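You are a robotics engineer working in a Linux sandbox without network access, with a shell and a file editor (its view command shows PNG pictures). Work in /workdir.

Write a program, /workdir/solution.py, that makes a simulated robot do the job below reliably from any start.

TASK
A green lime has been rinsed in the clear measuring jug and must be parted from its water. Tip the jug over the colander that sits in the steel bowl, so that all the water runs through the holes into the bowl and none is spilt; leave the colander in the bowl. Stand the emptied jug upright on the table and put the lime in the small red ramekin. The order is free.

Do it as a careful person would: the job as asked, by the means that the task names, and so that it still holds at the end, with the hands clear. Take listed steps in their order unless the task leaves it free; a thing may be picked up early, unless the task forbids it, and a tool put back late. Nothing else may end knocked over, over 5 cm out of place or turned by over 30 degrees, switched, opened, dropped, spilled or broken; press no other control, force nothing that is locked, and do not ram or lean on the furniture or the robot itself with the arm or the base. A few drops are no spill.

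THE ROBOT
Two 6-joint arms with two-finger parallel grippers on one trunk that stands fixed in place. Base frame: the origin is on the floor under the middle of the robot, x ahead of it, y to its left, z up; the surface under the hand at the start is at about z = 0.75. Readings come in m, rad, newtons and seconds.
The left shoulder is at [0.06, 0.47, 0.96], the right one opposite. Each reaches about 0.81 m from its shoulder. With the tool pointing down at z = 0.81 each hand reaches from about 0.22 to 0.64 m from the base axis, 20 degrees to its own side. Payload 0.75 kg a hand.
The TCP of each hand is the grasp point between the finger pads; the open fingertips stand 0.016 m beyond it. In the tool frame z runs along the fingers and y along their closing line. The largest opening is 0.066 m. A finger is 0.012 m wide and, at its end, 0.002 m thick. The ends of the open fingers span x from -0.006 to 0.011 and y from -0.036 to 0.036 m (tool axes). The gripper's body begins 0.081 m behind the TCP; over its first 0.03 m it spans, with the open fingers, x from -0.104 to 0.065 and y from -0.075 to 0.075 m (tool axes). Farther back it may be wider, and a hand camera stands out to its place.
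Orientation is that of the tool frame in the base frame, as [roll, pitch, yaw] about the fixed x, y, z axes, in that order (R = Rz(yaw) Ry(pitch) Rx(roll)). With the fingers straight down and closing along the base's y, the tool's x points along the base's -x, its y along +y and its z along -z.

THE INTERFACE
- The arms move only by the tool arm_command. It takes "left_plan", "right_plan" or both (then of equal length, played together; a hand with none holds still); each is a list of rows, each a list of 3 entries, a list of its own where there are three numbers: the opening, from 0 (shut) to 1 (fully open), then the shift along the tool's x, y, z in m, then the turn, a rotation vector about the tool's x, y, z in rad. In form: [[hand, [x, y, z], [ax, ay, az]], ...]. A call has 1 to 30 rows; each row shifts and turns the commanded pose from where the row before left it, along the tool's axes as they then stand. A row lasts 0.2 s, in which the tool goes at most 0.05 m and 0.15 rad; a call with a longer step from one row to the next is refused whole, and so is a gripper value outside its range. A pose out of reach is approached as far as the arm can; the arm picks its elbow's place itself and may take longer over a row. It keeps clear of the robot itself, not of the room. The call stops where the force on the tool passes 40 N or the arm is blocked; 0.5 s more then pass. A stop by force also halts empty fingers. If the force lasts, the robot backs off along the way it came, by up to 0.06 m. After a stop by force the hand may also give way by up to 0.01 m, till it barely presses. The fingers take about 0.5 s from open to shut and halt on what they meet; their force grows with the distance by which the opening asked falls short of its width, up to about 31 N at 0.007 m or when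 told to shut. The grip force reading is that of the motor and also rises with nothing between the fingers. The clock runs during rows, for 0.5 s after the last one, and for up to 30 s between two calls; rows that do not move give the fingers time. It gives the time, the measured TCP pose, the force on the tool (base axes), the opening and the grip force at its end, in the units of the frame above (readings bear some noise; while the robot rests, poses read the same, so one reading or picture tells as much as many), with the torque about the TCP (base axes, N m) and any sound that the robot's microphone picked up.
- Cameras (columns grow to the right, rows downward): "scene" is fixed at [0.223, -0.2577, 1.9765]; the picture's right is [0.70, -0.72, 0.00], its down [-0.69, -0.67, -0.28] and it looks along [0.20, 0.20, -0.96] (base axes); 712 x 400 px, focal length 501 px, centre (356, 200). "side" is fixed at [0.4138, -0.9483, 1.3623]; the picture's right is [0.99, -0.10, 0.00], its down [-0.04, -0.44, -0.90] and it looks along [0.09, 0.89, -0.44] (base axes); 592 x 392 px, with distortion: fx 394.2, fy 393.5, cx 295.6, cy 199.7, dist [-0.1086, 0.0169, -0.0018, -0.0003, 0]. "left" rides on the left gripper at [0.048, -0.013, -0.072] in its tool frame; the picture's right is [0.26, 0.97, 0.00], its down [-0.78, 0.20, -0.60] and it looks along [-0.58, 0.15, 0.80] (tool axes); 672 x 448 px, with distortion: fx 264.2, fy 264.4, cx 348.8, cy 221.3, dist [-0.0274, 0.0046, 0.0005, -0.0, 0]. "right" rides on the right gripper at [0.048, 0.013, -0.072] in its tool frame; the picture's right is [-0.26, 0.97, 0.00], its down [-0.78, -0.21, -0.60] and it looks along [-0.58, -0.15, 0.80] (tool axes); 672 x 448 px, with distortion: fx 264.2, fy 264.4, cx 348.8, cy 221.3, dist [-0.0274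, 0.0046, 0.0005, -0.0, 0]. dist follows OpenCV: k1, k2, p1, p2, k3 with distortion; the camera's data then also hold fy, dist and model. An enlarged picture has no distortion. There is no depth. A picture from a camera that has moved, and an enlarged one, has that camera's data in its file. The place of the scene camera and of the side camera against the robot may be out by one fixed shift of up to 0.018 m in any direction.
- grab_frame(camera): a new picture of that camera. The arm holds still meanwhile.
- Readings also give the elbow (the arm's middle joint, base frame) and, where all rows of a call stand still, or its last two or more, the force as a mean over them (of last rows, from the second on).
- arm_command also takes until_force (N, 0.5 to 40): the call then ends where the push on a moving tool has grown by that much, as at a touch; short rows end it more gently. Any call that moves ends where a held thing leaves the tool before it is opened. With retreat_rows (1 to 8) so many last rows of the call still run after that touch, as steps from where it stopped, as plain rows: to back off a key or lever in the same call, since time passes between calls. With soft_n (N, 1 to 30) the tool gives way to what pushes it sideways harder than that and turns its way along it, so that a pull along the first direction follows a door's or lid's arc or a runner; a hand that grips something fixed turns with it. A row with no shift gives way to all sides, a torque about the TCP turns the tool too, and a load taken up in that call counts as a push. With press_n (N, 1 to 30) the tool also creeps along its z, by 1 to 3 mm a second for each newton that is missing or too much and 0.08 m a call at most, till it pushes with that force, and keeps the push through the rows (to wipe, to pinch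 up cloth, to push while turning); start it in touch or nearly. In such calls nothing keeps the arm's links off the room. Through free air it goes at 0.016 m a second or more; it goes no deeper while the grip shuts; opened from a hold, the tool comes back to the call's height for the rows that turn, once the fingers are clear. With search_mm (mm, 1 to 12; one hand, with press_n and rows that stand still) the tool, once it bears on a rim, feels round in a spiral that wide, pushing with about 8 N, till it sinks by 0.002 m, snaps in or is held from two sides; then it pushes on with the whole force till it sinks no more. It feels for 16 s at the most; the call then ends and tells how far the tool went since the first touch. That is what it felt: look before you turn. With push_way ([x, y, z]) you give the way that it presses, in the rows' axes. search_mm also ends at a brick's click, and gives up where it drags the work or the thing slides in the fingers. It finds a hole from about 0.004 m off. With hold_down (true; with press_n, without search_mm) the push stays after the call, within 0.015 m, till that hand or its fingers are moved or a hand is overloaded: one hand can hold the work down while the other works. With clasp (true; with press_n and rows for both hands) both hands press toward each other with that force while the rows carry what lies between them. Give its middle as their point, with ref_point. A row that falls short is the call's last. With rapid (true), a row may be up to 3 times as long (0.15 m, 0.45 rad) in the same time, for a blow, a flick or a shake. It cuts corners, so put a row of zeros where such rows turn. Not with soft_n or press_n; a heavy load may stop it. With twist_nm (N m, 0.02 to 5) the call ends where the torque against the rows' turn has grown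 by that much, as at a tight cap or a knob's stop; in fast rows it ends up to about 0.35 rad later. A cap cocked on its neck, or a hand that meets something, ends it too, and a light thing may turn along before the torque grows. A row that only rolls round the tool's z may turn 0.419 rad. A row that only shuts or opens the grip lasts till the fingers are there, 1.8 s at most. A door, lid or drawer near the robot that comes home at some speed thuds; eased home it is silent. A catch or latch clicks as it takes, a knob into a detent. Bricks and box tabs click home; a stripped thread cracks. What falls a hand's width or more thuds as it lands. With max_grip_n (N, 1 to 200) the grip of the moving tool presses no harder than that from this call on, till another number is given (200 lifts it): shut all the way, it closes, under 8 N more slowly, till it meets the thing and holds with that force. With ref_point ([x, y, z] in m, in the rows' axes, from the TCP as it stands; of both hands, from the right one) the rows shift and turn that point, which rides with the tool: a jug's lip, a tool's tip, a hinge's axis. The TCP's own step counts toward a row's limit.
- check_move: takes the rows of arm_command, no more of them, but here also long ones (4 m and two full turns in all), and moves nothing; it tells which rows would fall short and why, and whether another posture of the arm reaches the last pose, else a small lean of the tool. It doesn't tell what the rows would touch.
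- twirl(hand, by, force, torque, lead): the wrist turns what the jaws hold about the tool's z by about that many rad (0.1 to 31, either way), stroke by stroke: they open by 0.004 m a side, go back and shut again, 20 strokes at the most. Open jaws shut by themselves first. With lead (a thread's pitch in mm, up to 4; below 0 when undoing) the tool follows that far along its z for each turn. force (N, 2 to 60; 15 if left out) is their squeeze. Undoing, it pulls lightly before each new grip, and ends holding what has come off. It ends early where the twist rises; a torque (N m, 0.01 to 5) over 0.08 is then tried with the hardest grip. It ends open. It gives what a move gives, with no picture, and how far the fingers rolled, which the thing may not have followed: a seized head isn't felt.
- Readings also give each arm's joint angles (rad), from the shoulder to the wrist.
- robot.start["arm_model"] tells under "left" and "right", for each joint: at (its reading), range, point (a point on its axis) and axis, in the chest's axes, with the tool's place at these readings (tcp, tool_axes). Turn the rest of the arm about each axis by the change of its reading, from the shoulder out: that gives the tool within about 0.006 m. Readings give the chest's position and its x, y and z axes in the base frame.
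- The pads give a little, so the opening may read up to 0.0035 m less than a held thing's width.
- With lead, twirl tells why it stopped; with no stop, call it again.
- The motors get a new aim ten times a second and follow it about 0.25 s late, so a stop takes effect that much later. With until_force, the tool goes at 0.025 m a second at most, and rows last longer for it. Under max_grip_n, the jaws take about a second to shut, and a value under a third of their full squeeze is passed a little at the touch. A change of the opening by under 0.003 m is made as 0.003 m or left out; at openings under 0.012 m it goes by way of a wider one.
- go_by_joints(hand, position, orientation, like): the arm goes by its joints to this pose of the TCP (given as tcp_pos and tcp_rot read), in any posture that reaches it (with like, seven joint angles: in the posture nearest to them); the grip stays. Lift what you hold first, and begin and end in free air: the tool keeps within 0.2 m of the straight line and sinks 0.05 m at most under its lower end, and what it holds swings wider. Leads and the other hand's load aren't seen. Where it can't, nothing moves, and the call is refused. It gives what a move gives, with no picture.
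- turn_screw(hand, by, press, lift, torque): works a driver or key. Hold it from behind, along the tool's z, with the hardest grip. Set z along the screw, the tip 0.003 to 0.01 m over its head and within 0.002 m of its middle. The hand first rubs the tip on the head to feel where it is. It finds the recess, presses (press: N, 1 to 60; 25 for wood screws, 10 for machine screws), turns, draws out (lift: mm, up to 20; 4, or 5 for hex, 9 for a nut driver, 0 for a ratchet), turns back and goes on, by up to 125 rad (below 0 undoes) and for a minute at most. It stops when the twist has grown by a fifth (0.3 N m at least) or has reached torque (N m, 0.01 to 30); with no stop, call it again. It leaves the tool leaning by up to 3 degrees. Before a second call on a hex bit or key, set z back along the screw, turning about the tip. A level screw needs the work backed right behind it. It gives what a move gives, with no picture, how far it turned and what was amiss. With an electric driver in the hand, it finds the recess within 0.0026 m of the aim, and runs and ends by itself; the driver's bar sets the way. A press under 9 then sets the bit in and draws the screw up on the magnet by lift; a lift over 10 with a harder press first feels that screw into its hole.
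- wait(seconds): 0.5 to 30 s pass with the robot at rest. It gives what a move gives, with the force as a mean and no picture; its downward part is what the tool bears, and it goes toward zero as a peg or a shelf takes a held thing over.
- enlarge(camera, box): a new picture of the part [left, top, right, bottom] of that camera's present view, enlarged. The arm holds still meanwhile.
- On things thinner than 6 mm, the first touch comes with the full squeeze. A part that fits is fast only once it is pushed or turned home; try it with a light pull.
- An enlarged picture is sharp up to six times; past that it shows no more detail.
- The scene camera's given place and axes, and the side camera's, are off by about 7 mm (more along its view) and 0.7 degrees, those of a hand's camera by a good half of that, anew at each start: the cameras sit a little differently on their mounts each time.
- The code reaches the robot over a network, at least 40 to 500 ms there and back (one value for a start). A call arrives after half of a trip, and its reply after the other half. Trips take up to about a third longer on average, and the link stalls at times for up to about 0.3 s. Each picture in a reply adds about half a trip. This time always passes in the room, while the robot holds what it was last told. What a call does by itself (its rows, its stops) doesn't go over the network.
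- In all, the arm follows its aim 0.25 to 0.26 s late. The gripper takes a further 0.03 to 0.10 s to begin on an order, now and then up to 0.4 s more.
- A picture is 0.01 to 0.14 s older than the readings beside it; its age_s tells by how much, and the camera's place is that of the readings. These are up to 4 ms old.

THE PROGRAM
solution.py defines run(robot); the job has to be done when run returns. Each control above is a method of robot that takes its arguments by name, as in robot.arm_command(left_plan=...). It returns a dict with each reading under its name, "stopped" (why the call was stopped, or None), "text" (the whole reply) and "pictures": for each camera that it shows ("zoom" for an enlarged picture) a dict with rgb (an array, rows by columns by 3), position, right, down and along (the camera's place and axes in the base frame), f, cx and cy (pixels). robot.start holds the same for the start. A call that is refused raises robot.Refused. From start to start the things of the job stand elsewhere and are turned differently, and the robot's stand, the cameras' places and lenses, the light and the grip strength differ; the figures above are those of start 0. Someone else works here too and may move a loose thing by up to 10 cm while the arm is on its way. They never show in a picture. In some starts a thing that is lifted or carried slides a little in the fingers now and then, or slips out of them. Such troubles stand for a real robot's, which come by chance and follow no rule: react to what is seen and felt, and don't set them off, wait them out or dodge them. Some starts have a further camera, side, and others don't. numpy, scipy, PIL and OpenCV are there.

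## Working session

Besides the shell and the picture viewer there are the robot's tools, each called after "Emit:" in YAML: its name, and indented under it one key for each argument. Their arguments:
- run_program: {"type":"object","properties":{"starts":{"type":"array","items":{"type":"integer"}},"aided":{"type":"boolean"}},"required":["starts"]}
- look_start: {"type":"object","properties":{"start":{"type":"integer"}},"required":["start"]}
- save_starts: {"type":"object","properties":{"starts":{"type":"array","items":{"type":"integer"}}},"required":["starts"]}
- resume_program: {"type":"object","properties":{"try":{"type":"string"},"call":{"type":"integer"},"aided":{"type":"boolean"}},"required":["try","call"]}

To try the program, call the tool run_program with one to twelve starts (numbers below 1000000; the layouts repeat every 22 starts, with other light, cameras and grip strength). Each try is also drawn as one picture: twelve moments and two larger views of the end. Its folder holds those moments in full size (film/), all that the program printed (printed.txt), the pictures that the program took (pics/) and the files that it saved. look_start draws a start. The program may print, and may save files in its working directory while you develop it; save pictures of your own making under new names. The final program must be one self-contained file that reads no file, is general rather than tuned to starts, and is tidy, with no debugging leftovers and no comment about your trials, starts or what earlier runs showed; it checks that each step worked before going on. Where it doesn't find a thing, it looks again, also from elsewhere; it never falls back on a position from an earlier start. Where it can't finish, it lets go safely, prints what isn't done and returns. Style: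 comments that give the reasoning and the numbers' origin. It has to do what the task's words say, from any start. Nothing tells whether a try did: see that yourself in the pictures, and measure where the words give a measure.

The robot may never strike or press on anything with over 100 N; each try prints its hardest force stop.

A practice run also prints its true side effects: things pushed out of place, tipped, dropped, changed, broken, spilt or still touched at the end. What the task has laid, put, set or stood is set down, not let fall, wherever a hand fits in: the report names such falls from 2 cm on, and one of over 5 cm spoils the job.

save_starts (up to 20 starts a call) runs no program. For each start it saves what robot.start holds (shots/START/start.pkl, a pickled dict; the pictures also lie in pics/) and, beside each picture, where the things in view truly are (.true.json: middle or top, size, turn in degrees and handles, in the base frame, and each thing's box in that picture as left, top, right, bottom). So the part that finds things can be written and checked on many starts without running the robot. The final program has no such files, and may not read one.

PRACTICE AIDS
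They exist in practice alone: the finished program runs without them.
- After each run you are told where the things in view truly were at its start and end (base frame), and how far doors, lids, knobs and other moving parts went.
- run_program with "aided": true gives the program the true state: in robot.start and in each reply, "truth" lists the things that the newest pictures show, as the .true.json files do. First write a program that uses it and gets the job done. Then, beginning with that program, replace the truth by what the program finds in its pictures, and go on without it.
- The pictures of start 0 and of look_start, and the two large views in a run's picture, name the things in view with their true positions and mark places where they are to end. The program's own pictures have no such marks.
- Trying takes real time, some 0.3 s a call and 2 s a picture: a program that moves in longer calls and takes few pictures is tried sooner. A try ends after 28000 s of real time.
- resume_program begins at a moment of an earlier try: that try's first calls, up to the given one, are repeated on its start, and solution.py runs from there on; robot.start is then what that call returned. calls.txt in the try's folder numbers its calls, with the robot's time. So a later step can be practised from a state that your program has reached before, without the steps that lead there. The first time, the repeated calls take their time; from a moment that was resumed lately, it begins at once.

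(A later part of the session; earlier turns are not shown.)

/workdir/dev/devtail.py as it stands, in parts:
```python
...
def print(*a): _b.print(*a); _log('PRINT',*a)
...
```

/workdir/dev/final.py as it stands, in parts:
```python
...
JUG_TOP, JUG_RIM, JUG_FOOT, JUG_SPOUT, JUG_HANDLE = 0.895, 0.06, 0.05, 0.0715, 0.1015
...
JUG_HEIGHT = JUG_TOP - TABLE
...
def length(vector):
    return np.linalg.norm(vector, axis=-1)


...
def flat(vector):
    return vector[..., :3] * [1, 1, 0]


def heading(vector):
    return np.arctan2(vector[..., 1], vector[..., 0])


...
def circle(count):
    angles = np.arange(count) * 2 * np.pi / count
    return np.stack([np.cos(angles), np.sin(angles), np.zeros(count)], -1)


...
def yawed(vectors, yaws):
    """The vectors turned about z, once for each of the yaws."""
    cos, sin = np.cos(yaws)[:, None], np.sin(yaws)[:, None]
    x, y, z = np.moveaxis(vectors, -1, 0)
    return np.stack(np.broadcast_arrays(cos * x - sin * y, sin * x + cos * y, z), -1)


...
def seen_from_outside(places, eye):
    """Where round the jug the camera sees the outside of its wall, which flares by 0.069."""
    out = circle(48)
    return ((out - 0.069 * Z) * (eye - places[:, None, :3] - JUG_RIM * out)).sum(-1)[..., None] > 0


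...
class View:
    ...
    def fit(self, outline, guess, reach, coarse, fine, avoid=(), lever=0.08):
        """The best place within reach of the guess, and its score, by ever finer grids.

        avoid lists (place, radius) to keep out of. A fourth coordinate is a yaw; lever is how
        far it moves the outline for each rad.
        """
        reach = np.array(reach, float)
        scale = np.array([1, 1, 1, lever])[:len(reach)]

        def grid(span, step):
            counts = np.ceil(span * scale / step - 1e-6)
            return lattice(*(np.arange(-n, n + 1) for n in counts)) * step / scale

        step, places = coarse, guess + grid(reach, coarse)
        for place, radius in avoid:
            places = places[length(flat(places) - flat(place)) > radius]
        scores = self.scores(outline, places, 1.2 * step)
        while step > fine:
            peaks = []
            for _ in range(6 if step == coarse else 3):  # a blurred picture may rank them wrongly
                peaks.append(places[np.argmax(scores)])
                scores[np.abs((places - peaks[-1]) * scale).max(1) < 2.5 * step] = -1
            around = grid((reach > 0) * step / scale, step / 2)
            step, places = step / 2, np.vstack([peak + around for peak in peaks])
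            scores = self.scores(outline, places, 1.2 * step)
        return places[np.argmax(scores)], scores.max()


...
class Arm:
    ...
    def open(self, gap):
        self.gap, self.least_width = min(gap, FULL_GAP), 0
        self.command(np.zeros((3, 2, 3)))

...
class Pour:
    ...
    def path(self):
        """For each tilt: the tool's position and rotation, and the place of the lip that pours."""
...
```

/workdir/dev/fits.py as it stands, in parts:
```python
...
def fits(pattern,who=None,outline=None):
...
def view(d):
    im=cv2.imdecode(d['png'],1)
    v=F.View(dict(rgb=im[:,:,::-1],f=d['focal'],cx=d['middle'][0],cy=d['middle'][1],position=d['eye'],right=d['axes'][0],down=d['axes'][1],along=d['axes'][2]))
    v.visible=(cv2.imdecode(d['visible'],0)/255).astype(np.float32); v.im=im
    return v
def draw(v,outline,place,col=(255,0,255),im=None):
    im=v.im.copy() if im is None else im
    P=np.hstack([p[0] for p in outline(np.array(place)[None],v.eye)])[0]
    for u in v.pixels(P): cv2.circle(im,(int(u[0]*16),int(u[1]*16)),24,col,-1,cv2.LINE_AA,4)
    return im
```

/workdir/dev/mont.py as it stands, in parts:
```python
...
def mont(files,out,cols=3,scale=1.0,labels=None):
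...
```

Emit:
run_program:
  starts: [4,7,13,17,0,8,16,14]
  aided: true

```text
start 4: the program ran to its end; ended at 338 s after 213 calls; force stops 0; side effects: none; picture: runs/016_start4/film.png
truly, at the start (base frame, m): measuring jug middle [0.38, -0.189, 0.822], turned 90.0 degrees; steel mixing bowl middle [0.42, 0.076, 0.812], turned 90.0 degrees; side table top top [0.52, -0.02, 0.75], turned 90.0 degrees; lime middle [0.38, -0.204, 0.777], turned 90.0 degrees; ramekin middle [0.428, 0.294, 0.773], turned 171.0 degrees; colander middle [0.42, 0.076, 0.824], turned 90.0 degrees
truly, at the end (base frame, m): measuring jug middle [0.39, -0.174, 0.822], turned 112.0 degrees; steel mixing bowl middle [0.42, 0.076, 0.812], turned 90.0 degrees; side table top top [0.52, -0.02, 0.75], turned 90.0 degrees; lime middle [0.399, -0.181, 0.78], turned -114.0 degrees; ramekin middle [0.428, 0.294, 0.773], turned 171.0 degrees; colander middle [0.42, 0.076, 0.824], turned 90.0 degrees
[ 8.  0. -1.]
0 0.026  29 t3 w3 y+13| 27 t2 w3| 27 t2 w3| 27 t2 w3| 28 t3 w3| 28 t3 w3| 27 t3 w3| 28 t3 w3| 28 t2 w3
1 0.04  42 t2 w6 y+11| 21 t1 w5|SLID at 0.02
2 0.052  55 t3 w6 y+11| 54 t2 w6| 54 t2 w6| 54 t3 w6| 54 t3 w6| 28 t5 w4|SLID at 0.10
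3 0.026  27 t2 w3 y+12| 26 t0 w3| 27 t1 w3| 27 t1 w3| 26 t1 w3| 27 t1 w3| 27 t1 w3| 27 t1 w3| 27 t1 w3
4 0.04  45 t3 w6 y+11| 43 t2 w6| 42 t10 w4| 42 t10 w4| 43 t11 w4| 42 t11 w4| 42 t10 w4| 42 t11 w4| 43 t10 w4
5 0.052  55 t5 w6 y+18| 50 t5 w6| 50 t5 w6| 51 t6 w6| 51 t5 w6| 51 t5 w6| 51 t5 w6| 51 t5 w6| 51 t6 w6
6 0.026  28 t1 w3 y+11| 26 t3 w3| 26 t3 w3| 26 t3 w3| 27 t4 w3| 26 t4 w3| 26 t4 w3| 26 t4 w3| 26 t4 w3
7 0.04  45 t2 w6 y+10| 44 t1 w6| 45 t2 w6| 45 t2 w6| 44 t2 w6| 44 t2 w6| 44 t2 w6| 44 t2 w6| 45 t2 w6
8 0.052  54 t3 w6 y+12| 53 t2 w6| 53 t3 w6| 53 t3 w6| 53 t3 w6| 53 t3 w6| 52 t6 w6| 53 t6 w5| 53 t7 w5
9 0.026  26 t1 w3 y+11| 26 t1 w3| 26 t1 w3| 26 t1 w3| 26 t1 w3| 26 t1 w3| 26 t0 w3| 26 t1 w3| 26 t1 w3
10 0.04  44 t4 w6 y+10| 42 t2 w6| 42 t3 w6| 42 t3 w6| 43 t3 w6| 43 t3 w6| 43 t3 w6| 43 t3 w6| 43 t3 w5
11 0.052  58 t4 w6 y+16| 55 t4 w6| 54 t5 w6| 55 t5 w6| 55 t5 w6| 55 t5 w6| 55 t5 w6| 56 t5 w6| 54 t5 w6

start 7: the program ran to its end; ended at 341 s after 222 calls; force stops 0; side effects: none; picture: runs/016_start7/film.png
truly, at the start (base frame, m): measuring jug middle [0.38, -0.11, 0.822], turned 90.0 degrees; steel mixing bowl middle [0.42, 0.155, 0.812], turned 90.0 degrees; side table top top [0.52, 0.03, 0.75], turned 90.0 degrees; lime middle [0.38, -0.125, 0.777], turned 90.0 degrees; ramekin middle [0.481, 0.408, 0.773], turned -165.0 degrees; colander middle [0.42, 0.155, 0.824], turned 90.0 degrees
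truly, at the end (base frame, m): measuring jug middle [0.391, -0.084, 0.822], turned 119.0 degrees; steel mixing bowl middle [0.42, 0.155, 0.812], turned 90.0 degrees; side table top top [0.52, 0.03, 0.75], turned 90.0 degrees; lime middle [0.396, -0.095, 0.78], turned 165.0 degrees; ramekin middle [0.481, 0.408, 0.773], turned -165.0 degrees; colander middle [0.42, 0.155, 0.824], turned 90.0 degrees
[-2. -6. -5.]
0 0.026  34 t3 w4 y+10| 34 t5 w3| 35 t6 w3| 36 t6 w3| 35 t6 w3| 36 t7 w3| 35 t6 w3| 36 t6 w3| 35 t6 w3
1 0.04  48 t6 w5 y+7| 47 t5 w5| 47 t5 w5| 48 t6 w5| 48 t6 w5| 48 t6 w5| 48 t6 w5| 48 t6 w5| 48 t6 w5
2 0.052  64 t9 w5 y+14| 63 t8 w5| 64 t8 w5| 64 t9 w5| 64 t9 w5| 64 t9 w5| 64 t9 w5| 64 t9 w5| 64 t9 w5
3 0.026  32 t3 w5 y+8| 34 t6 w3| 34 t6 w3| 35 t7 w3| 34 t7 w3| 35 t7 w3| 35 t7 w3| 34 t7 w3| 35 t7 w3
4 0.04  49 t3 w6 y+9| 49 t5 w6| 50 t6 w5| 51 t6 w5| 51 t6 w5| 51 t6 w5| 51 t6 w5| 54 t9 w4| 54 t9 w4
5 0.052  62 t7 w6 y+18| 60 t4 w6| 61 t5 w6| 61 t5 w6| 60 t7 w5| 61 t7 w5| 60 t7 w5| 61 t7 w5| 60 t7 w5
6 0.026  34 t3 w5 y+8| 34 t5 w3| 35 t7 w3| 35 t7 w3| 35 t7 w3| 36 t7 w3| 35 t7 w3| 35 t7 w3| 36 t7 w3
7 0.04  43 t1 w6 y+6| 45 t3 w6| 45 t4 w6| 46 t4 w6| 46 t5 w6| 46 t5 w6| 46 t5 w6| 47 t5 w6| 46 t5 w6
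8 0.052  60 t8 w5 y+16| 59 t6 w5| 59 t7 w5| 59 t7 w5| 60 t7 w5| 60 t7 w5| 60 t7 w5| 60 t7 w5| 60 t7 w5
9 0.026  32 t5 w4 y+13| 32 t5 w3| 32 t6 w3| 32 t6 w3| 32 t6 w3| 32 t6 w3| 33 t6 w3| 33 t6 w3| 33 t6 w3
10 0.04  47 t3 w6 y+5| 48 t4 w6| 49 t4 w6| 48 t4 w6| 49 t4 w6| 49 t4 w6| 49 t5 w6| 50 t5 w6| 50 t4 w6
11 0.052  60 t8 w6 y+16| 59 t6 w6| 17 t2 w4|SLID at 0.04

start 13: the program ran to its end; ended at 314 s after 215 calls; force stops 0; side effects: none; picture: runs/016_start13/film.png
truly, at the start (base frame, m): measuring jug middle [0.43, -0.225, 0.822], turned 90.0 degrees; steel mixing bowl middle [0.47, 0.04, 0.812], turned 90.0 degrees; side table top top [0.57, -0.02, 0.75], turned 90.0 degrees; lime middle [0.43, -0.24, 0.777], turned 90.0 degrees; ramekin middle [0.332, 0.339, 0.773], turned 23.0 degrees; colander middle [0.47, 0.04, 0.824], turned 90.0 degrees
truly, at the end (base frame, m): measuring jug middle [0.435, -0.213, 0.822], turned 115.0 degrees; steel mixing bowl middle [0.47, 0.04, 0.812], turned 90.0 degrees; side table top top [0.57, -0.02, 0.75], turned 90.0 degrees; lime middle [0.433, -0.225, 0.777], turned 19.0 degrees; ramekin middle [0.332, 0.339, 0.773], turned 23.0 degrees; colander middle [0.47, 0.04, 0.824], turned 90.0 degrees
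[-3.  6. -1.]
0 0.026  28 t6 w4 y+21| 25 t4 w4| 26 t4 w4| 26 t4 w4| 26 t4 w4| 26 t4 w4| 26 t4 w4| 26 t4 w4| 27 t4 w4
1 0.04  42 t7 w6 y+24| 37 t4 w5| 37 t4 w5| 36 t9 w4| 36 t9 w4| 36 t9 w4| 36 t9 w4| 36 t9 w4| 36 t8 w4
2 0.052  53 t2 w6 y+27| 53 t1 w6| 53 t1 w6| 52 t2 w6| 52 t2 w6| 52 t2 w6| 52 t2 w6| 52 t2 w6| 52 t3 w6
3 0.026  30 t4 w3 y+17| 28 t2 w3| 28 t3 w3| 29 t3 w3| 28 t3 w3| 28 t4 w3| 29 t4 w3| 28 t3 w3| 28 t4 w3
4 0.04  43 t7 w6 y+27| 39 t3 w6| 39 t4 w6| 39 t4 w6| 39 t4 w6| 39 t4 w6| 39 t4 w6| 39 t4 w6| 39 t4 w6
5 0.052  55 t7 w6 y+28| 55 t6 w6| 55 t7 w6| 55 t7 w6| 55 t7 w6| 54 t7 w6| 55 t7 w6| 55 t7 w6| 54 t6 w6
6 0.026  26 t3 w3 y+20| 23 t2 w3|  5 t3 w4|SLID at 0.04
7 0.04  43 t2 w6 y+20| 40 t2 w6|  6 t1 w3|SLID at 0.04
8 0.052  59 t4 w6 y+28| 57 t3 w6| 58 t4 w6| 58 t4 w6| 57 t4 w6| 58 t4 w6| 57 t4 w6| 56 t4 w6| 57 t4 w6
9 0.026  25 t1 w4 y+19| 24 t1 w4| 25 t1 w4| 24 t1 w4| 24 t1 w4| 25 t1 w4| 24 t1 w4| 24 t1 w4| 24 t1 w4
10 0.04  40 t1 w6 y+17| 40 t2 w6| 41 t2 w6| 41 t2 w6| 41 t2 w6| 41 t3 w6| 41 t3 w6| 40 t3 w6| 41 t3 w6
11 0.052  54 t3 w6 y+28| 54 t3 w6| 54 t3 w6| 53 t3 w6| 53 t4 w6| 53 t4 w6| 53 t4 w6| 53 t4 w6| 53 t4 w6

start 17: the program ran to its end; ended at 272 s after 181 calls; force stops 0; side effects: spilled 9 ml or g; something was spilt; picture: runs/016_start17/film.png
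truly, at the start (base frame, m): measuring jug middle [0.38, -0.164, 0.822], turned 90.0 degrees; steel mixing bowl middle [0.42, 0.101, 0.812], turned 90.0 degrees; side table top top [0.52, 0.03, 0.75], turned 90.0 degrees; lime middle [0.38, -0.179, 0.777], turned 90.0 degrees; ramekin middle [0.412, 0.393, 0.773], turned -14.0 degrees; colander middle [0.42, 0.101, 0.824], turned 90.0 degrees
truly, at the end (base frame, m): measuring jug middle [0.392, -0.156, 0.822], turned 106.0 degrees; steel mixing bowl middle [0.424, 0.109, 0.812], turned 95.0 degrees; side table top top [0.52, 0.03, 0.75], turned 90.0 degrees; lime middle [0.403, -0.176, 0.777], turned -10.0 degrees; ramekin middle [0.412, 0.393, 0.773], turned -14.0 degrees; colander middle [0.424, 0.109, 0.824], turned 97.0 degrees
[ 6. 11.  5.]
0 0.026  21 t0 w4 y+16| 17 t4 w4| 17 t4 w4| 18 t4 w4| 17 t4 w4| 18 t4 w4| 17 t5 w4| 17 t5 w4| 17 t5 w4
1 0.04  40 t3 w6 y+12| 37 t3 w5| 37 t4 w5| 37 t4 w5| 37 t4 w5| 35 t8 w4| 35 t8 w4| 36 t8 w4| 36 t8 w4
2 0.052  51 t4 w6 y+19| 48 t3 w6|  6 t4 w4|SLID at 0.04
3 0.026  24 t0 w4 y+17| 19 t6 w4| 19 t5 w4| 20 t5 w4| 19 t5 w4| 18 t6 w3| 18 t6 w3| 17 t6 w3| 18 t6 w3
4 0.04  37 t1 w6 y+14| 34 t4 w6| 35 t4 w6| 35 t4 w6| 35 t4 w6| 34 t4 w6|LOST moved [-43.  76.   0.]
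5 0.052  49 t2 w6 y+21| 48 t2 w6| 48 t2 w6| 48 t2 w6| 48 t2 w6| 49 t4 w6| 49 t4 w6| 49 t5 w6| 49 t4 w6
6 0.026  21 t1 w4 y+17|  1 t1 w3|SLID at 0.02
7 0.04  37 t4 w6 y+15| 32 t6 w5| 32 t7 w5| 33 t7 w5| 33 t7 w5| 32 t7 w5| 33 t7 w5| 33 t8 w5| 32 t8 w5
8 0.052  51 t3 w6 y+20| 51 t2 w6| 51 t2 w6| 51 t2 w6| 50 t2 w6| 50 t2 w6| 50 t2 w6| 50 t2 w6| 51 t2 w6
9 0.026  20 t1 w4 y+14| 17 t5 w3| 17 t4 w3| 17 t4 w3| 17 t5 w3|LOST moved [-57.  28.   0.]
10 0.04  37 t2 w6 y+13| 32 t5 w5| 33 t5 w5|-19 t9 w2|SLID at 0.06
11 0.052  51 t2 w7 y+17| 47 t4 w6| 46 t5 w6| 46 t5 w6| 47 t5 w6| 47 t5 w6| 47 t5 w6| 47 t5 w6| 47 t5 w6

start 0: the program ran to its end; ended at 343 s after 223 calls; force stops 0; side effects: none; picture: runs/016_start0/film.png
truly, at the start (base frame, m): measuring jug middle [0.38, -0.178, 0.822], turned 90.0 degrees; steel mixing bowl middle [0.42, 0.087, 0.812], turned 90.0 degrees; side table top top [0.52, 0.03, 0.75], turned 90.0 degrees; lime middle [0.38, -0.193, 0.777], turned 90.0 degrees; ramekin middle [0.467, 0.321, 0.773], turned -117.0 degrees; colander middle [0.42, 0.087, 0.824], turned 90.0 degrees
truly, at the end (base frame, m): measuring jug middle [0.385, -0.161, 0.822], turned 116.0 degrees; steel mixing bowl middle [0.42, 0.087, 0.812], turned 90.0 degrees; side table top top [0.52, 0.03, 0.75], turned 90.0 degrees; lime middle [0.398, -0.189, 0.78], turned 169.0 degrees; ramekin middle [0.467, 0.321, 0.773], turned -117.0 degrees; colander middle [0.42, 0.087, 0.824], turned 90.0 degrees
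[ 3. -8. -6.]
0 0.026  35 t2 w6 y+3| 35 t2 w6| 36 t2 w6| 36 t3 w6| 36 t3 w6| 36 t3 w6| 36 t3 w6| 37 t3 w6| 36 t3 w6
1 0.04  52 t8 w5 y+10| 52 t7 w5| 53 t8 w5| 53 t8 w5| 53 t8 w5| 53 t8 w5| 53 t8 w5| 53 t8 w5| 53 t9 w5
2 0.052  63 t7 w6 y+14| 63 t6 w6| 63 t8 w5| 62 t8 w5| 63 t8 w5| 62 t8 w5| 63 t8 w5| 62 t8 w5| 62 t8 w5
3 0.026  33 t1 w7 y+0| 37 t9 w3| 37 t9 w3| 36 t9 w3| 37 t10 w3| 38 t10 w3| 38 t10 w3| 37 t10 w3| 38 t10 w3
4 0.04  48 t1 w7 y+0| 48 t2 w6| 49 t2 w6| 49 t2 w6| 50 t3 w6| 49 t2 w6| 49 t2 w6| 48 t2 w6| 49 t3 w6
5 0.052  63 t7 w6 y+15| 62 t6 w6| 19 t5 w5|SLID at 0.04
6 0.026  35 t2 w7 y-1| 35 t3 w6| 37 t4 w6| 36 t6 w5| 37 t7 w5| 37 t7 w5| 36 t7 w5| 37 t7 w5| 37 t7 w5
7 0.04  47 t0 w7 y+0| 48 t1 w6| 48 t2 w6| 49 t2 w6| 49 t2 w6| 49 t3 w6| 49 t2 w6| 48 t2 w6| 48 t2 w6
8 0.052  63 t9 w5 y+14| 62 t8 w5| 63 t8 w5| 62 t9 w5| 63 t9 w5| 63 t9 w5| 63 t9 w5| 62 t9 w5| 63 t9 w5
9 0.026  33 t0 w7 y-2| 35 t5 w5| 35 t5 w5| 36 t6 w5| 35 t6 w5| 35 t6 w5| 35 t6 w5| 35 t7 w5| 36 t9 w4
10 0.04  46 t1 w7 y+0| 47 t1 w6| 47 t2 w6| 48 t3 w6| 48 t3 w6| 49 t3 w6| 48 t3 w6| 48 t3 w6| 49 t3 w6
11 0.052  59 t2 w7 y+8| 63 t8 w6| 64 t8 w6| 63 t8 w6| 64 t8 w6| 64 t9 w6| 63 t8 w6| 64 t8 w6| 64 t8 w6

start 8: the program ran to its end; ended at 352 s after 221 calls; force stops 0; side effects: none; picture: runs/016_start8/film.png
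truly, at the start (base frame, m): measuring jug middle [0.43, -0.252, 0.822], turned 90.0 degrees; steel mixing bowl middle [0.47, 0.013, 0.812], turned 90.0 degrees; lime middle [0.43, -0.267, 0.777], turned 90.0 degrees; ramekin middle [0.315, 0.249, 0.773], turned -92.0 degrees; colander middle [0.47, 0.013, 0.824], turned 90.0 degrees
truly, at the end (base frame, m): measuring jug middle [0.446, -0.245, 0.822], turned 104.0 degrees; steel mixing bowl middle [0.47, 0.013, 0.812], turned 90.0 degrees; lime middle [0.459, -0.252, 0.78], turned 50.0 degrees; ramekin middle [0.315, 0.249, 0.773], turned -92.0 degrees; colander middle [0.47, 0.013, 0.824], turned 90.0 degrees
[ 9. -2. -2.]
0 0.026  30 t2 w3 y+12| 29 t1 w3| 29 t1 w3| 29 t2 w3| 28 t1 w3| 29 t1 w3| 28 t2 w3| 28 t2 w3| 29 t2 w3
1 0.04  47 t5 w5 y+6| 46 t5 w5| 47 t5 w5| 47 t5 w5| 47 t5 w5| 47 t5 w5| 47 t5 w5| 47 t5 w5| 47 t5 w5
2 0.052  56 t1 w7 y+11| 55 t0 w7| 55 t0 w7| 55 t1 w7| 55 t1 w7| 55 t1 w7| 55 t1 w7| 55 t1 w7| 54 t1 w7
3 0.026  31 t3 w3 y+11| 30 t2 w3| 30 t2 w3| 29 t2 w3| 29 t2 w3| 29 t2 w3| 29 t2 w3| 29 t2 w3| 30 t2 w3
4 0.04  48 t5 w6 y+5| 48 t4 w6| 48 t4 w6| 48 t4 w6| 48 t4 w6| 47 t4 w6| 48 t4 w6| 48 t4 w6| 48 t4 w6
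5 0.052  58 t6 w6 y+9| 58 t6 w5| 58 t6 w5| 58 t5 w5| 58 t6 w5| 58 t5 w5| 58 t5 w5| 59 t6 w5| 58 t5 w5
6 0.026  32 t3 w4 y+5| 32 t4 w3| 32 t4 w3| 32 t4 w3| 32 t5 w3| 32 t4 w3| 31 t4 w3| 32 t4 w3| 31 t4 w3
7 0.04  42 t3 w6 y+4| 43 t3 w6| 45 t7 w5| 46 t8 w4| 47 t8 w4| 47 t8 w4| 46 t8 w4| 46 t9 w4| 46 t9 w4
8 0.052  58 t6 w6 y+10| 41 t5 w5|SLID at 0.02
9 0.026  31 t2 w3 y+7| 31 t2 w3| 31 t2 w3| 31 t3 w3| 32 t3 w3| 32 t3 w3| 31 t3 w3| 31 t3 w3| 32 t3 w3
10 0.04  45 t5 w6 y+5| 44 t4 w5| 44 t5 w5| 44 t5 w5| 44 t5 w5| 44 t4 w5| 44 t5 w5| 44 t4 w5| 44 t4 w5
11 0.052  57 t6 w6 y+9| 57 t5 w6| 57 t5 w6| 56 t5 w6| 57 t5 w6| 57 t5 w6| 56 t5 w6| 57 t5 w6| 56 t5 w6

start 16: the program ran to its end; ended at 331 s after 220 calls; force stops 0; side effects: none; picture: runs/016_start16/film.png
truly, at the start (base frame, m): measuring jug middle [0.344, -0.185, 0.822], turned 90.0 degrees; steel mixing bowl middle [0.384, 0.08, 0.812], turned 90.0 degrees; side table top top [0.52, 0.08, 0.75], turned 90.0 degrees; lime middle [0.344, -0.2, 0.777], turned 90.0 degrees; ramekin middle [0.407, 0.403, 0.773], turned 79.0 degrees; colander middle [0.384, 0.08, 0.824], turned 90.0 degrees
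truly, at the end (base frame, m): measuring jug middle [0.348, -0.176, 0.822], turned 110.0 degrees; steel mixing bowl middle [0.384, 0.08, 0.812], turned 90.0 degrees; side table top top [0.52, 0.08, 0.75], turned 90.0 degrees; lime middle [0.353, -0.183, 0.779], turned -70.0 degrees; ramekin middle [0.407, 0.403, 0.773], turned 79.0 degrees; colander middle [0.384, 0.08, 0.824], turned 90.0 degrees
[-2.  8. -1.]
0 0.026  28 t3 w4 y+14| 27 t1 w4| 27 t2 w4| 28 t2 w4| 27 t2 w4| 27 t2 w4| 28 t2 w4| 28 t2 w4| 28 t2 w4
1 0.04  43 t2 w6 y+12| 42 t1 w6| 42 t1 w6| 43 t1 w6| 42 t2 w6| 43 t2 w6| 42 t2 w6| 42 t2 w6| 43 t2 w6
2 0.052  54 t1 w7 y+16| 53 t0 w7| 54 t1 w7| 53 t1 w7|-18 t13 w6|SLID at 0.08|LOST moved [ 5. 25.  0.]
3 0.026  28 t2 w4 y+16| 25 t2 w4| 14 t3 w4| 10 t2 w4|SLID at 0.06
4 0.04  40 t1 w6 y+15| 38 t1 w6| 38 t1 w6| 37 t2 w6| 38 t1 w6| 37 t1 w6| 38 t1 w6| 38 t1 w6| 38 t1 w6
5 0.052  54 t3 w6 y+16| 52 t2 w6| 52 t2 w6| 53 t2 w6| 52 t2 w6| 53 t2 w6| 53 t3 w6| 52 t2 w6| 53 t2 w6
6 0.026  25 t1 w4 y+14| 24 t1 w4| 25 t1 w4| 25 t1 w4| 25 t1 w4| 25 t1 w4| 25 t1 w4| 25 t1 w4| 25 t1 w4
7 0.04  42 t3 w6 y+13| 42 t2 w6| 42 t2 w6| 41 t2 w6| 41 t2 w6| 42 t2 w6| 42 t3 w6| 42 t2 w6| 41 t2 w6
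8 0.052  56 t3 w6 y+19| 55 t3 w6| 55 t3 w6| 54 t3 w6| 55 t3 w6| 54 t3 w6| 55 t3 w6| 55 t4 w6| 55 t3 w6
9 0.026  26 t1 w4 y+14| 26 t0 w4| 26 t1 w4| 26 t1 w4| 25 t1 w4| 27 t1 w4| 25 t1 w4| 25 t4 w3| 25 t4 w3
10 0.04  41 t2 w6 y+12| 40 t1 w6| 41 t2 w6| 40 t2 w6| 40 t2 w6| 41 t2 w6| 40 t2 w6| 40 t2 w6| 41 t2 w6
11 0.052  55 t3 w6 y+20| 55 t3 w6| 55 t3 w6| 55 t3 w6| 55 t3 w6| 55 t4 w6| 55 t4 w6| 55 t4 w6| 56 t4 w6

start 14: the program ran to its end; ended at 346 s after 216 calls; force stops 0; side effects: spilled 17 ml or g; measuring jug was dropped, not set down; something was spilt; picture: runs/016_start14/film.png
truly, at the start (base frame, m): measuring jug middle [0.366, -0.235, 0.822], turned 90.0 degrees; steel mixing bowl middle [0.406, 0.03, 0.812], turned 90.0 degrees; side table top top [0.57, 0.03, 0.75], turned 90.0 degrees; lime middle [0.366, -0.25, 0.777], turned 90.0 degrees; ramekin middle [0.306, 0.412, 0.773], turned 178.0 degrees; colander middle [0.406, 0.03, 0.824], turned 90.0 degrees
truly, at the end (base frame, m): measuring jug middle [0.323, -0.21, 0.822], turned 137.0 degrees; steel mixing bowl middle [0.406, 0.03, 0.812], turned 90.0 degrees; side table top top [0.57, 0.03, 0.75], turned 90.0 degrees; lime middle [0.311, -0.224, 0.778], turned -5.0 degrees; ramekin middle [0.306, 0.412, 0.773], turned 178.0 degrees; colander middle [0.406, 0.03, 0.824], turned 90.0 degrees
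[ 3. -2. -2.]
0 0.026  33 t5 w3 y+15| 32 t4 w3| 32 t4 w3| 32 t4 w3| 32 t4 w3| 32 t4 w3| 32 t4 w3| 32 t4 w3| 33 t5 w3
1 0.04  46 t5 w5 y+12| 46 t5 w5| 46 t5 w5| 46 t6 w5| 46 t5 w5| 47 t6 w5| 47 t6 w5| 47 t6 w5| 47 t6 w5
2 0.052  56 t4 w6 y+15| 55 t3 w6| 56 t3 w6| 55 t3 w6| 56 t6 w5| 56 t6 w5| 55 t6 w5| 56 t6 w5| 56 t6 w5
3 0.026  30 t4 w3 y+15| 29 t3 w3| 30 t3 w3| 30 t3 w3| 30 t3 w3| 31 t3 w3| 31 t3 w3| 31 t3 w3| 30 t3 w3
4 0.04  47 t7 w5 y+13| 46 t6 w5| 46 t6 w5| 47 t6 w5| 47 t6 w5| 47 t6 w5| 46 t6 w5| 46 t6 w5| 46 t6 w5
5 0.052  56 t4 w6 y+16| 55 t2 w6| 55 t2 w6| 55 t3 w6| 55 t2 w6| 56 t3 w6| 56 t3 w6| 56 t3 w6| 55 t3 w6
6 0.026  31 t4 w3 y+15| 30 t3 w3| 30 t3 w3| 30 t4 w3| 31 t4 w3| 30 t3 w3| 30 t4 w3| 30 t6 w3| 29 t6 w3
7 0.04  48 t7 w5 y+13| 47 t6 w5| 47 t6 w5| 48 t6 w5| 47 t7 w5| 48 t7 w5| 48 t9 w4| 49 t9 w4| 48 t9 w4
8 0.052  57 t6 w6 y+18| 54 t4 w6| 18 t2 w4|SLID at 0.04
9 0.026  36 t7 w4 y+13| 32 t5 w3| 31 t5 w3| 32 t5 w3| 33 t5 w3| 32 t5 w3| 32 t5 w3| 32 t5 w3| 33 t5 w3
10 0.04  46 t7 w5 y+13| 46 t6 w5| 46 t7 w5| 46 t7 w5| 47 t7 w5| 47 t7 w5| 46 t7 w5| 46 t7 w5| 46 t7 w5
11 0.052  55 t3 w7 y+14| 55 t2 w7| 55 t2 w7| 55 t2 w7| 54 t2 w7| 55 t2 w7| 55 t2 w7| 56 t2 w7|LOST moved [-54.  21.   0.]
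```

```bash
cd /workdir; cat dev/fits.py; cat dev/mont.py; cat dev/t11.py
```

```text
import sys,glob,pickle,cv2,numpy as np
sys.path.insert(0,'/workdir/dev')
import final as F
def fits(pattern,who=None,outline=None):
    out=[]
    for f in sorted(glob.glob(f'/workdir/runs/{pattern}/fits.pkl')):
        with open(f,'rb') as h:
            while True:
                try: d=pickle.load(h)
                except EOFError: break
                if (who is None or d['who'].startswith(who)) and (outline is None or d['outline']==outline):
                    d['run']=f.split('/')[-2]; out.append(d)
    return out
def view(d):
    im=cv2.imdecode(d['png'],1)
    v=F.View(dict(rgb=im[:,:,::-1],f=d['focal'],cx=d['middle'][0],cy=d['middle'][1],position=d['eye'],right=d['axes'][0],down=d['axes'][1],along=d['axes'][2]))
    v.visible=(cv2.imdecode(d['visible'],0)/255).astype(np.float32); v.im=im
    return v
def draw(v,outline,place,col=(255,0,255),im=None):
    im=v.im.copy() if im is None else im
    P=np.hstack([p[0] for p in outline(np.array(place)[None],v.eye)])[0]
    for u in v.pixels(P): cv2.circle(im,(int(u[0]*16),int(u[1]*16)),24,col,-1,cv2.LINE_AA,4)
    return im
import sys,cv2,numpy as np
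def mont(files,out,cols=3,scale=1.0,labels=None):
    ims=[cv2.imread(f) if isinstance(f,str) else f for f in files]
    ims=[cv2.resize(i,None,fx=scale,fy=scale,interpolation=cv2.INTER_AREA) for i in ims]
    h=max(i.shape[0] for i in ims);w=max(i.shape[1] for i in ims)
    rows=(len(ims)+cols-1)//cols
    M=np.zeros((rows*h,cols*w,3),np.uint8)
    for k,i in enumerate(ims):
        i=i.copy()
        lab=labels[k] if labels else (files[k][-28:] if isinstance(files[k],str) else str(k))
        cv2.putText(i,str(lab),(4,14),0,0.45,(0,255,255),1)
        M[k//cols*h:k//cols*h+i.shape[0],k%cols*w:k%cols*w+i.shape[1]]=i
    cv2.imwrite(out,M)
if __name__=='__main__':
    mont(sys.argv[4:],sys.argv[1],int(sys.argv[2]),float(sys.argv[3]))
import sys,time; sys.path.insert(0,'/workdir/dev')
from common import load
from final import *
np.set_printoptions(precision=3,suppress=True,linewidth=220)
class Rb: Refused=Exception
for s in range(22):
    d,T,B=load(s); r=Rb(); r.start=d; arm=Arm(r,'right')
    jug=np.array(T['measuring jug']['centre'])+[0,-0.015,0]; jug[2]=JUG_TOP
    bowl=jug+[0.04,0.28,-0.02]
    t=time.time(); P=Pour.best(arm,jug,-np.pi/2,bowl); t=time.time()-t
    p,R,lips=P.path(); q=arm.joints(p,R); qg=arm.joints(*P.grasp()); r_=P.roll; P.roll=0; g0=P.gate(); P.roll=r_
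    print(s,jug[:2],np.degrees([P.around,P.pitch,P.sweep,P.roll]),'depth %.3f gate %.3f/%.3f'%(P.depth,g0,P.gate()),'D',np.round(1000*length(arm.wrist(p,R))[[3,6,9,11,13]]),'off',np.round(1000*length(flat(lips-bowl))[[4,6,9,11,13]]),'z',np.round(1000*lips[[6,9,11,13],2]),'q4 %.2f %.2f..%.2f q3 %.1f..%.1f q5 %.1f..%.1f'%(qg[4],q[:,4].min(),q[:,4].max(),q[:,3].min(),q[:,3].max(),q[:,5].min(),q[:,5].max()),'%.1fs'%t)
```

```bash
cd /workdir; python - <<'EOF'
s=open('dev/final.py').read()
s=s.replace("scale = np.array([1, 1, 1, lever])[:len(reach)]","scale = np.array([1, 1, 1, lever, lever])[:len(reach)]")
open('dev/final.py','w').write(s)
EOF
cat > dev/t16.py <<'EOF'
import sys,time; sys.path.insert(0,'/workdir/dev')
from fits import *; from final import *; from mont import mont
np.set_printoptions(precision=0,suppress=True)
def cone_outline(places, eye):
    rim=places[:,None,:3]; foot=rim-JUG_HEIGHT*Z+np.pad(places[:,None,3:],((0,0),(0,0),(0,1)))
    outside=seen_from_outside(places,eye); out=circle(48)
    yield rim+JUG_RIM*out, out*~outside,"grey",0.2
    yield rim+JUG_RIM*out, -out*outside,"grey",INNER
    yield foot+JUG_FOOT*out[::2], (out*outside)[:,::2],"grey",0.2
    sight=eye-places[:,:3]
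    cos=(JUG_RIM+0.069*sight[:,2])/length(flat(sight))
    for side in(-1,1):
        o=yawed(X,heading(sight)+side*np.arccos(np.minimum(cos,1)))
        part=np.linspace(0.1,0.9,8)[:,None]
        yield (rim+JUG_RIM*o)*(1-part)+(foot+JUG_FOOT*o)*part, o*(cos<1)[:,None,None],"grey",0.2
INNER=0.1
if __name__=='__main__':
  D=[d for p in('011*','012*','013*','014*','015*','016*') for d in fits(p) if d['outline'] in('rim_outline','jug_outline') and d['reach'][0]>0.015 and d['eye'][2]<1.3]
  first=[d for d in D if d['reach'][0]>0.03]; close=[d for d in D if d['reach'][0]<0.03]
  print(len(first),len(close))
  for name,S in(('first',first),('close',close)):
    ims=[];labs=[]
    for d in S:
        v=view(d); t=time.time()
        r=0.06 if name=='first' else 0.03
        pl,sc=v.fit(cone_outline,np.r_[d['guess'][:2],JUG_TOP,0,0],[r,r,0.024,0.012,0.012],0.006 if name=='close' else 0.012,0.0015,lever=1)
        diff=1000*(pl[:3]-d['place'][:3])
        print(name,d['run'],d['no'],'old %.2f new %.2f'%(d['score'],sc),'diff',diff,'z %.0f'%(1000*(pl[2]-JUG_TOP)),1000*pl[3:],'%.1fs'%(time.time()-t),flush=True)
        if length(diff)>7:
            im=draw(v,rim_outline,d['place'][:3],(0,255,255)); im=draw(v,cone_outline,pl,im=im); ims.append(im[:300,100:500]); labs.append(f"{d['run']} {sc:.2f}")
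    if ims: mont(ims[:30],f'/tmp/{name}.png',6,0.8,labs)
EOF
timeout 570 python dev/t16.py > /tmp/t16.txt; head -1 /tmp/t16.txt; grep first /tmp/t16.txt | cut -c7-100 | head -70
```

```text
51 95
011_start0 9 old 0.37 new 0.32 diff [  9.   5. -10.] z -9 [-10.   0.] 1.3s
011_start0 16 old 0.36 new 0.33 diff [-2.  0.  1.] z -8 [-11.   0.] 1.4s
011_start1 9 old 0.41 new 0.31 diff [-2.  2.  2.] z -1 [ 0. -5.] 1.3s
011_start1 16 old 0.45 new 0.35 diff [0. 0. 0.] z -1 [ 0. -3.] 1.5s
011_start10 9 old 0.34 new 0.28 diff [-3. -2.  3.] z 3 [2. 8.] 1.4s
011_start10 16 old 0.41 new 0.34 diff [-2.  0.  2.] z 5 [3. 6.] 1.3s
011_start11 9 old 0.41 new 0.34 diff [ 4.  5. -8.] z -9 [-6. -6.] 1.3s
011_start11 16 old 0.40 new 0.36 diff [ 0.  0. -0.] z -6 [-8. -3.] 1.4s
011_start2 9 old 0.41 new 0.31 diff [ 0.  0. -0.] z -5 [-6.  5.] 1.4s
011_start2 16 old 0.44 new 0.35 diff [ 0. -2.  0.] z -3 [-5.  3.] 1.2s
011_start3 9 old 0.41 new 0.30 diff [ 3.  0. -5.] z -8 [-6. -9.] 1.3s
011_start3 16 old 0.29 new 0.19 diff [-11.  -5.  12.] z 3 [17. 20.] 1.4s
011_start4 9 old 0.37 new 0.31 diff [0. 0. 0.] z -3 [-3. -3.] 1.3s
011_start4 16 old 0.43 new 0.35 diff [-2. -2.  3.] z -3 [ 0. -3.] 1.3s
011_start5 9 old 0.42 new 0.34 diff [0. 0. 0.] z -5 [-8.  2.] 1.3s
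011_start5 16 old 0.43 new 0.36 diff [0. 0. 0.] z -5 [-8.  2.] 1.1s
011_start5 24 old 0.40 new 0.35 diff [0. 0. 0.] z -6 [-8.  3.] 1.0s
011_start5 31 old 0.46 new 0.37 diff [0. 0. 0.] z -3 [-6.  3.] 1.2s
011_start5 39 old 0.44 new 0.36 diff [0. 0. 0.] z -6 [-8.  3.] 1.3s
011_start5 46 old 0.45 new 0.37 diff [0. 0. 0.] z -6 [-8.  3.] 1.3s
011_start6 9 old 0.41 new 0.32 diff [-2.  0.  2.] z -3 [-9.  5.] 1.3s
011_start6 16 old 0.44 new 0.36 diff [0. 0. 0.] z -6 [-11.   5.] 1.3s
011_start7 9 old 0.46 new 0.34 diff [0. 0. 0.] z -3 [-8.  3.] 1.3s
011_start7 16 old 0.48 new 0.37 diff [0. 0. 0.] z -4 [-9.  3.] 1.3s
011_start8 9 old 0.39 new 0.34 diff [0. 0. 0.] z -8 [-3. -9.] 1.3s
011_start8 19 old 0.40 new 0.32 diff [0. 0. 0.] z -6 [-5. -6.] 1.3s
011_start8 26 old 0.38 new 0.33 diff [-2.  0.  3.] z -3 [-3. -6.] 1.3s
011_start9 9 old 0.35 new 0.32 diff [  9.   6. -12.] z -9 [-8. -6.] 1.3s
011_start9 16 old 0.40 new 0.37 diff [ 6.  7. -9.] z -9 [-6. -8.] 1.3s
012_start0 9 old 0.55 new 0.33 diff [0. 0. 0.] z -9 [-10.   0.] 1.3s
012_start11 9 old 0.59 new 0.34 diff [0. 0. 0.] z -8 [-8. -6.] 1.3s
012_start12 9 old 0.58 new 0.35 diff [ 2.  2. -3.] z -3 [-3. -5.] 1.3s
012_start13 9 old 0.48 new 0.30 diff [-2.  0.  0.] z -3 [-6.  9.] 1.3s
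012_start13 19 old 0.40 new 0.28 diff [-2. -8.  6.] z 0 [-8.  6.] 1.3s
012_start13 29 old 0.43 new 0.27 diff [ 0. -0. -2.] z 3 [-6.  5.] 1.2s
012_start14 9 old 0.52 new 0.32 diff [-2.  0.  3.] z -3 [-5. -2.] 1.3s
012_start15 9 old 0.56 new 0.34 diff [-2. -2.  1.] z 1 [-3.  5.] 1.3s
012_start16 9 old 0.47 new 0.30 diff [-2. -2.  3.] z -3 [-6.  3.] 1.2s
012_start17 9 old 0.48 new 0.29 diff [0. 0. 0.] z 0 [ 3. -2.] 1.3s
012_start17 19 old 0.46 new 0.29 diff [-3. -2.  4.] z 4 [ 6. -3.] 1.3s
012_start3 9 old 0.58 new 0.31 diff [0. 0. 0.] z -3 [ 0. -6.] 1.2s
012_start3 24 old 0.42 new 0.06 diff [ 37. 408. -36.] z -36 [-27.  10.] 1.2s
012_start5 9 old 0.58 new 0.33 diff [0. 0. 0.] z -5 [-6.  2.] 1.3s
012_start7 9 old 0.59 new 0.34 diff [-2. -2.  1.] z -5 [-9.  3.] 1.3s
012_start9 9 old 0.48 new 0.31 diff [-3.  0.  3.] z -6 [-5. -8.] 1.2s
013_start0 9 old 0.55 new 0.33 diff [0. 0. 0.] z -9 [-10.   0.] 1.2s
013_start13 9 old 0.52 new 0.28 diff [ 0. -0.  1.] z -11 [-14.   8.] 1.1s
013_start14 9 old 0.50 new 0.31 diff [-2.  0.  1.] z -5 [-6.  0.] 1.2s
013_start17 9 old 0.48 new 0.29 diff [-2.  0.  3.] z 3 [ 6. -3.] 1.4s
013_start3 9 old 0.60 new 0.31 diff [-2.  0.  2.] z -4 [ 0. -6.] 1.1s
013_start8 9 old 0.57 new 0.33 diff [ 2.  0. -3.] z -9 [-5. -8.] 1.0s
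```

```bash
cd /workdir; grep close /tmp/t16.txt | cut -c7-100 | awk '{print}' | head -100
```

```text
011_start0 10 old 0.22 new 0.20 diff [  0. -11.  14.] z 3 [-12.  12.] 1.4s
011_start1 10 old 0.29 new 0.19 diff [ 6. -2. -2.] z -2 [-6.  2.] 1.6s
011_start10 10 old 0.32 new 0.28 diff [-2.  0.  0.] z 1 [2. 8.] 1.6s
011_start11 10 old 0.17 new 0.18 diff [15.  8. -6.] z -12 [-16.  -3.] 1.6s
011_start2 10 old 0.32 new 0.30 diff [ 0.  0. -0.] z -5 [-5.  6.] 1.3s
011_start3 10 old 0.27 new 0.26 diff [-2. -3.  3.] z -9 [-8. -9.] 1.2s
011_start4 10 old 0.31 new 0.23 diff [-2.  0.  2.] z 0 [3. 0.] 1.2s
011_start5 10 old 0.21 new 0.18 diff [-2. -5.  5.] z -3 [-9.  8.] 1.2s
011_start5 25 old 0.26 new 0.25 diff [0. 0. 0.] z -6 [-9.  2.] 1.2s
011_start5 40 old 0.25 new 0.24 diff [-2.  0.  2.] z -6 [-9.  2.] 1.2s
011_start6 10 old 0.21 new 0.16 diff [ 9. -8.  2.] z -3 [-15.  12.] 1.2s
011_start7 10 old 0.22 new 0.20 diff [-2.  0.  1.] z -6 [-9.  0.] 1.2s
011_start8 10 old 0.27 new 0.25 diff [-3.  0.  2.] z -6 [ 0. -8.] 1.2s
011_start8 20 old 0.30 new 0.28 diff [-2.  0.  1.] z -2 [-3. -5.] 1.2s
011_start9 10 old 0.25 new 0.22 diff [ 3. -2. -0.] z -8 [-8. -5.] 1.2s
012_start0 10 old 0.27 new 0.19 diff [-15.  -8.  12.] z -12 [-18.   3.] 1.2s
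012_start11 10 old 0.26 new 0.20 diff [-1.  0.  1.] z -11 [-15.  -3.] 1.2s
012_start12 10 old 0.42 new 0.21 diff [ 3.  0. -3.] z -3 [-9. -2.] 1.3s
012_start13 10 old 0.34 new 0.19 diff [-2. -2.  1.] z -2 [18. -5.] 1.2s
012_start13 20 old 0.36 new 0.21 diff [0. 0. 0.] z 6 [-5.  5.] 1.3s
012_start13 30 old 0.38 new 0.25 diff [ 0.  0. -0.] z 7 [-3.  8.] 1.3s
012_start14 10 old 0.40 new 0.22 diff [-2. -2.  2.] z -1 [ 8. -3.] 1.3s
012_start15 10 old 0.34 new 0.24 diff [ 3.  0. -2.] z 1 [-3.  5.] 1.2s
012_start16 10 old 0.39 new 0.18 diff [-5.  0.  3.] z 5 [6. 5.] 1.2s
012_start17 10 old 0.42 new 0.26 diff [ 0. -2.  0.] z 8 [8. 3.] 1.1s
012_start17 20 old 0.44 new 0.28 diff [ 2. -2. -0.] z 7 [6. 3.] 1.2s
012_start3 10 old 0.31 new 0.20 diff [ 20.   8. -11.] z -18 [-16.  -8.] 1.3s
012_start3 24 old 0.44 new 0.28 diff [-3.  3.  5.] z 2 [-3. -8.] 1.2s
012_start5 10 old 0.32 new 0.17 diff [ 8.  2. -3.] z -8 [-15.   0.] 1.3s
012_start7 10 old 0.31 new 0.19 diff [ 5.  0. -2.] z -5 [-8.  3.] 1.2s
012_start9 10 old 0.33 new 0.21 diff [ 3.  0. -1.] z -10 [-10.  -5.] 1.2s
013_start0 10 old 0.27 new 0.19 diff [ 5. -6.  3.] z -6 [-18.   9.] 1.2s
013_start13 10 old 0.33 new 0.18 diff [0. 0. 0.] z 3 [-6.  5.] 1.2s
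013_start14 10 old 0.40 new 0.16 diff [ 6. -3. -6.] z -9 [-15.   5.] 1.2s
013_start17 10 old 0.42 new 0.26 diff [0. 0. 0.] z 6 [6. 2.] 1.2s
013_start3 10 old 0.35 new 0.19 diff [ 27.  15. -13.] z -22 [-18.  -3.] 1.2s
013_start8 10 old 0.38 new 0.22 diff [0. 0. 0.] z -8 [ 6. -6.] 1.2s
014_start0 3 old 0.38 new 0.22 diff [0. 0. 0.] z -12 [-15.   0.] 1.1s
014_start0 4 old 0.40 new 0.27 diff [0. 2. 0.] z -1 [-5.  0.] 1.2s
014_start0 5 old 0.28 new 0.10 diff [  2.   3. -19.] z -27 [-21. -21.] 1.3s
014_start1 3 old 0.41 new 0.29 diff [ 0. -2.  2.] z 3 [3. 0.] 1.4s
014_start1 4 old 0.35 new 0.25 diff [-6.  0.  5.] z 3 [ 6. -2.] 1.3s
014_start1 5 old 0.34 new 0.11 diff [  5.   5. -16.] z -15 [-21. -21.] 1.3s
014_start13 3 old 0.37 new 0.22 diff [-2. -2.  2.] z 4 [-5.  6.] 1.3s
014_start13 4 old 0.57 new 0.32 diff [0. 0. 0.] z 0 [-2. 12.] 1.8s
014_start13 5 old 0.30 new 0.10 diff [  2.   2. -10.] z -22 [-21. -21.] 1.7s
014_start13 6 old 0.42 new 0.27 diff [-2.  0.  2.] z -2 [-8.  8.] 1.7s
014_start14 3 old 0.44 new 0.24 diff [-2. -2.  2.] z -2 [-3.  3.] 1.2s
014_start14 4 old 0.39 new 0.27 diff [0. 0. 0.] z 2 [0. 2.] 2.0s
014_start14 5 old 0.32 new 0.10 diff [  5.   2. -16.] z -18 [-21. -21.] 1.5s
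014_start14 6 old 0.43 new 0.28 diff [-2.  0.  2.] z -1 [-6.  2.] 1.8s
014_start17 3 old 0.39 new 0.28 diff [0. 0. 0.] z 9 [8. 3.] 1.4s
014_start17 4 old 0.47 new 0.29 diff [0. 0. 0.] z 3 [5. 0.] 1.3s
014_start17 5 old 0.40 new 0.14 diff [ 2.  2. -1.] z -9 [-21. -21.] 1.3s
014_start8 3 old 0.42 new 0.22 diff [ 0. -2.  0.] z -6 [ 8. -3.] 1.3s
014_start8 4 old 0.28 new 0.23 diff [0. 2. 0.] z 0 [-3. -6.] 1.3s
014_start8 5 old 0.30 new 0.09 diff [  6.   3. -24.] z -27 [-21. -21.] 1.2s
015_start10 3 old 0.36 new 0.26 diff [0. 0. 0.] z 10 [8. 8.] 1.3s
015_start10 4 old 0.36 new 0.26 diff [0. 0. 0.] z 3 [2. 6.] 1.5s
015_start10 5 old 0.34 new 0.26 diff [-2.  0.  2.] z 3 [2. 6.] 1.6s
015_start13 3 old 0.37 new 0.22 diff [0. 0. 0.] z 3 [-6.  5.] 1.6s
015_start13 4 old 0.39 new 0.27 diff [-2.  0.  0.] z 3 [-5.  8.] 1.6s
015_start13 5 old 0.37 new 0.26 diff [-2. -2.  3.] z 3 [-6.  8.] 1.6s
015_start14 3 old 0.43 new 0.25 diff [0. 0. 0.] z -1 [-3.  0.] 1.6s
015_start14 4 old 0.45 new 0.30 diff [-2. -2.  2.] z -3 [-6.  2.] 1.6s
015_start14 5 old 0.42 new 0.28 diff [-2.  0.  2.] z -2 [-5.  2.] 1.6s
015_start15 3 old 0.35 new 0.26 diff [0. 0. 2.] z 3 [-2.  5.] 1.6s
015_start15 4 old 0.37 new 0.28 diff [-8. -5.  5.] z 0 [-3.  3.] 1.6s
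015_start15 5 old 0.42 new 0.29 diff [-2.  0.  0.] z 0 [-3.  6.] 1.5s
015_start16 3 old 0.40 new 0.24 diff [-2.  0.  2.] z 3 [0. 6.] 1.6s
015_start16 4 old 0.37 new 0.28 diff [-2.  0.  0.] z -1 [-5.  5.] 1.6s
015_start16 5 old 0.37 new 0.25 diff [0. 0. 0.] z -2 [-9.  6.] 1.6s
015_start2 3 old 0.39 new 0.25 diff [0. 0. 0.] z -1 [-5.  3.] 1.7s
015_start2 4 old 0.39 new 0.29 diff [-3. -2.  3.] z 1 [-3.  6.] 1.5s
015_start2 5 old 0.40 new 0.29 diff [0. 0. 0.] z -1 [-6.  6.] 1.4s
015_start4 3 old 0.42 new 0.26 diff [-2.  0.  2.] z 0 [-2. -3.] 1.5s
015_start4 4 old 0.40 new 0.28 diff [-2.  0.  2.] z -1 [ 0. -5.] 1.6s
015_start4 5 old 0.39 new 0.28 diff [-2.  0.  2.] z 0 [ 0. -3.] 1.8s
015_start5 3 old 0.41 new 0.24 diff [-2.  0.  2.] z -2 [-3.  3.] 1.7s
015_start5 4 old 0.41 new 0.29 diff [-3. -2.  3.] z -3 [-6.  3.] 1.5s
015_start5 5 old 0.40 new 0.29 diff [-2.  0.  2.] z -3 [-8.  3.] 1.5s
015_start6 3 old 0.39 new 0.24 diff [0. 0. 0.] z -6 [-9.  2.] 1.3s
015_start6 4 old 0.45 new 0.30 diff [ 0.  0. -1.] z -3 [-8.  5.] 1.6s
015_start6 5 old 0.43 new 0.30 diff [0. 0. 0.] z -4 [-9.  5.] 1.6s
015_start7 3 old 0.40 new 0.21 diff [0. 0. 0.] z -9 [-15.  -2.] 1.6s
015_start7 4 old 0.41 new 0.26 diff [ 0. -2.  0.] z -7 [-9.  3.] 1.5s
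015_start7 5 old 0.38 new 0.26 diff [ 0. -2.  0.] z -6 [-9.  5.] 1.7s
016_start0 3 old 0.43 new 0.22 diff [-2. -2.  2.] z -11 [-8.  3.] 1.6s
016_start13 3 old 0.47 new 0.23 diff [0. 0. 0.] z -2 [-9.  9.] 1.6s
016_start14 3 old 0.46 new 0.24 diff [-2. -2.  2.] z -3 [-6.  3.] 1.6s
016_start16 3 old 0.47 new 0.23 diff [-2.  0.  2.] z 0 [-10.  -3.] 1.7s
016_start17 3 old 0.39 new 0.28 diff [-3.  0.  2.] z 10 [9. 3.] 1.6s
016_start4 3 old 0.46 new 0.25 diff [-2.  0.  2.] z 0 [3. 0.] 1.5s
016_start7 3 old 0.47 new 0.22 diff [0. 0. 0.] z -11 [-5. 10.] 1.5s
016_start8 3 old 0.45 new 0.25 diff [-2. -2.  2.] z -3 [-3. -2.] 1.5s
```

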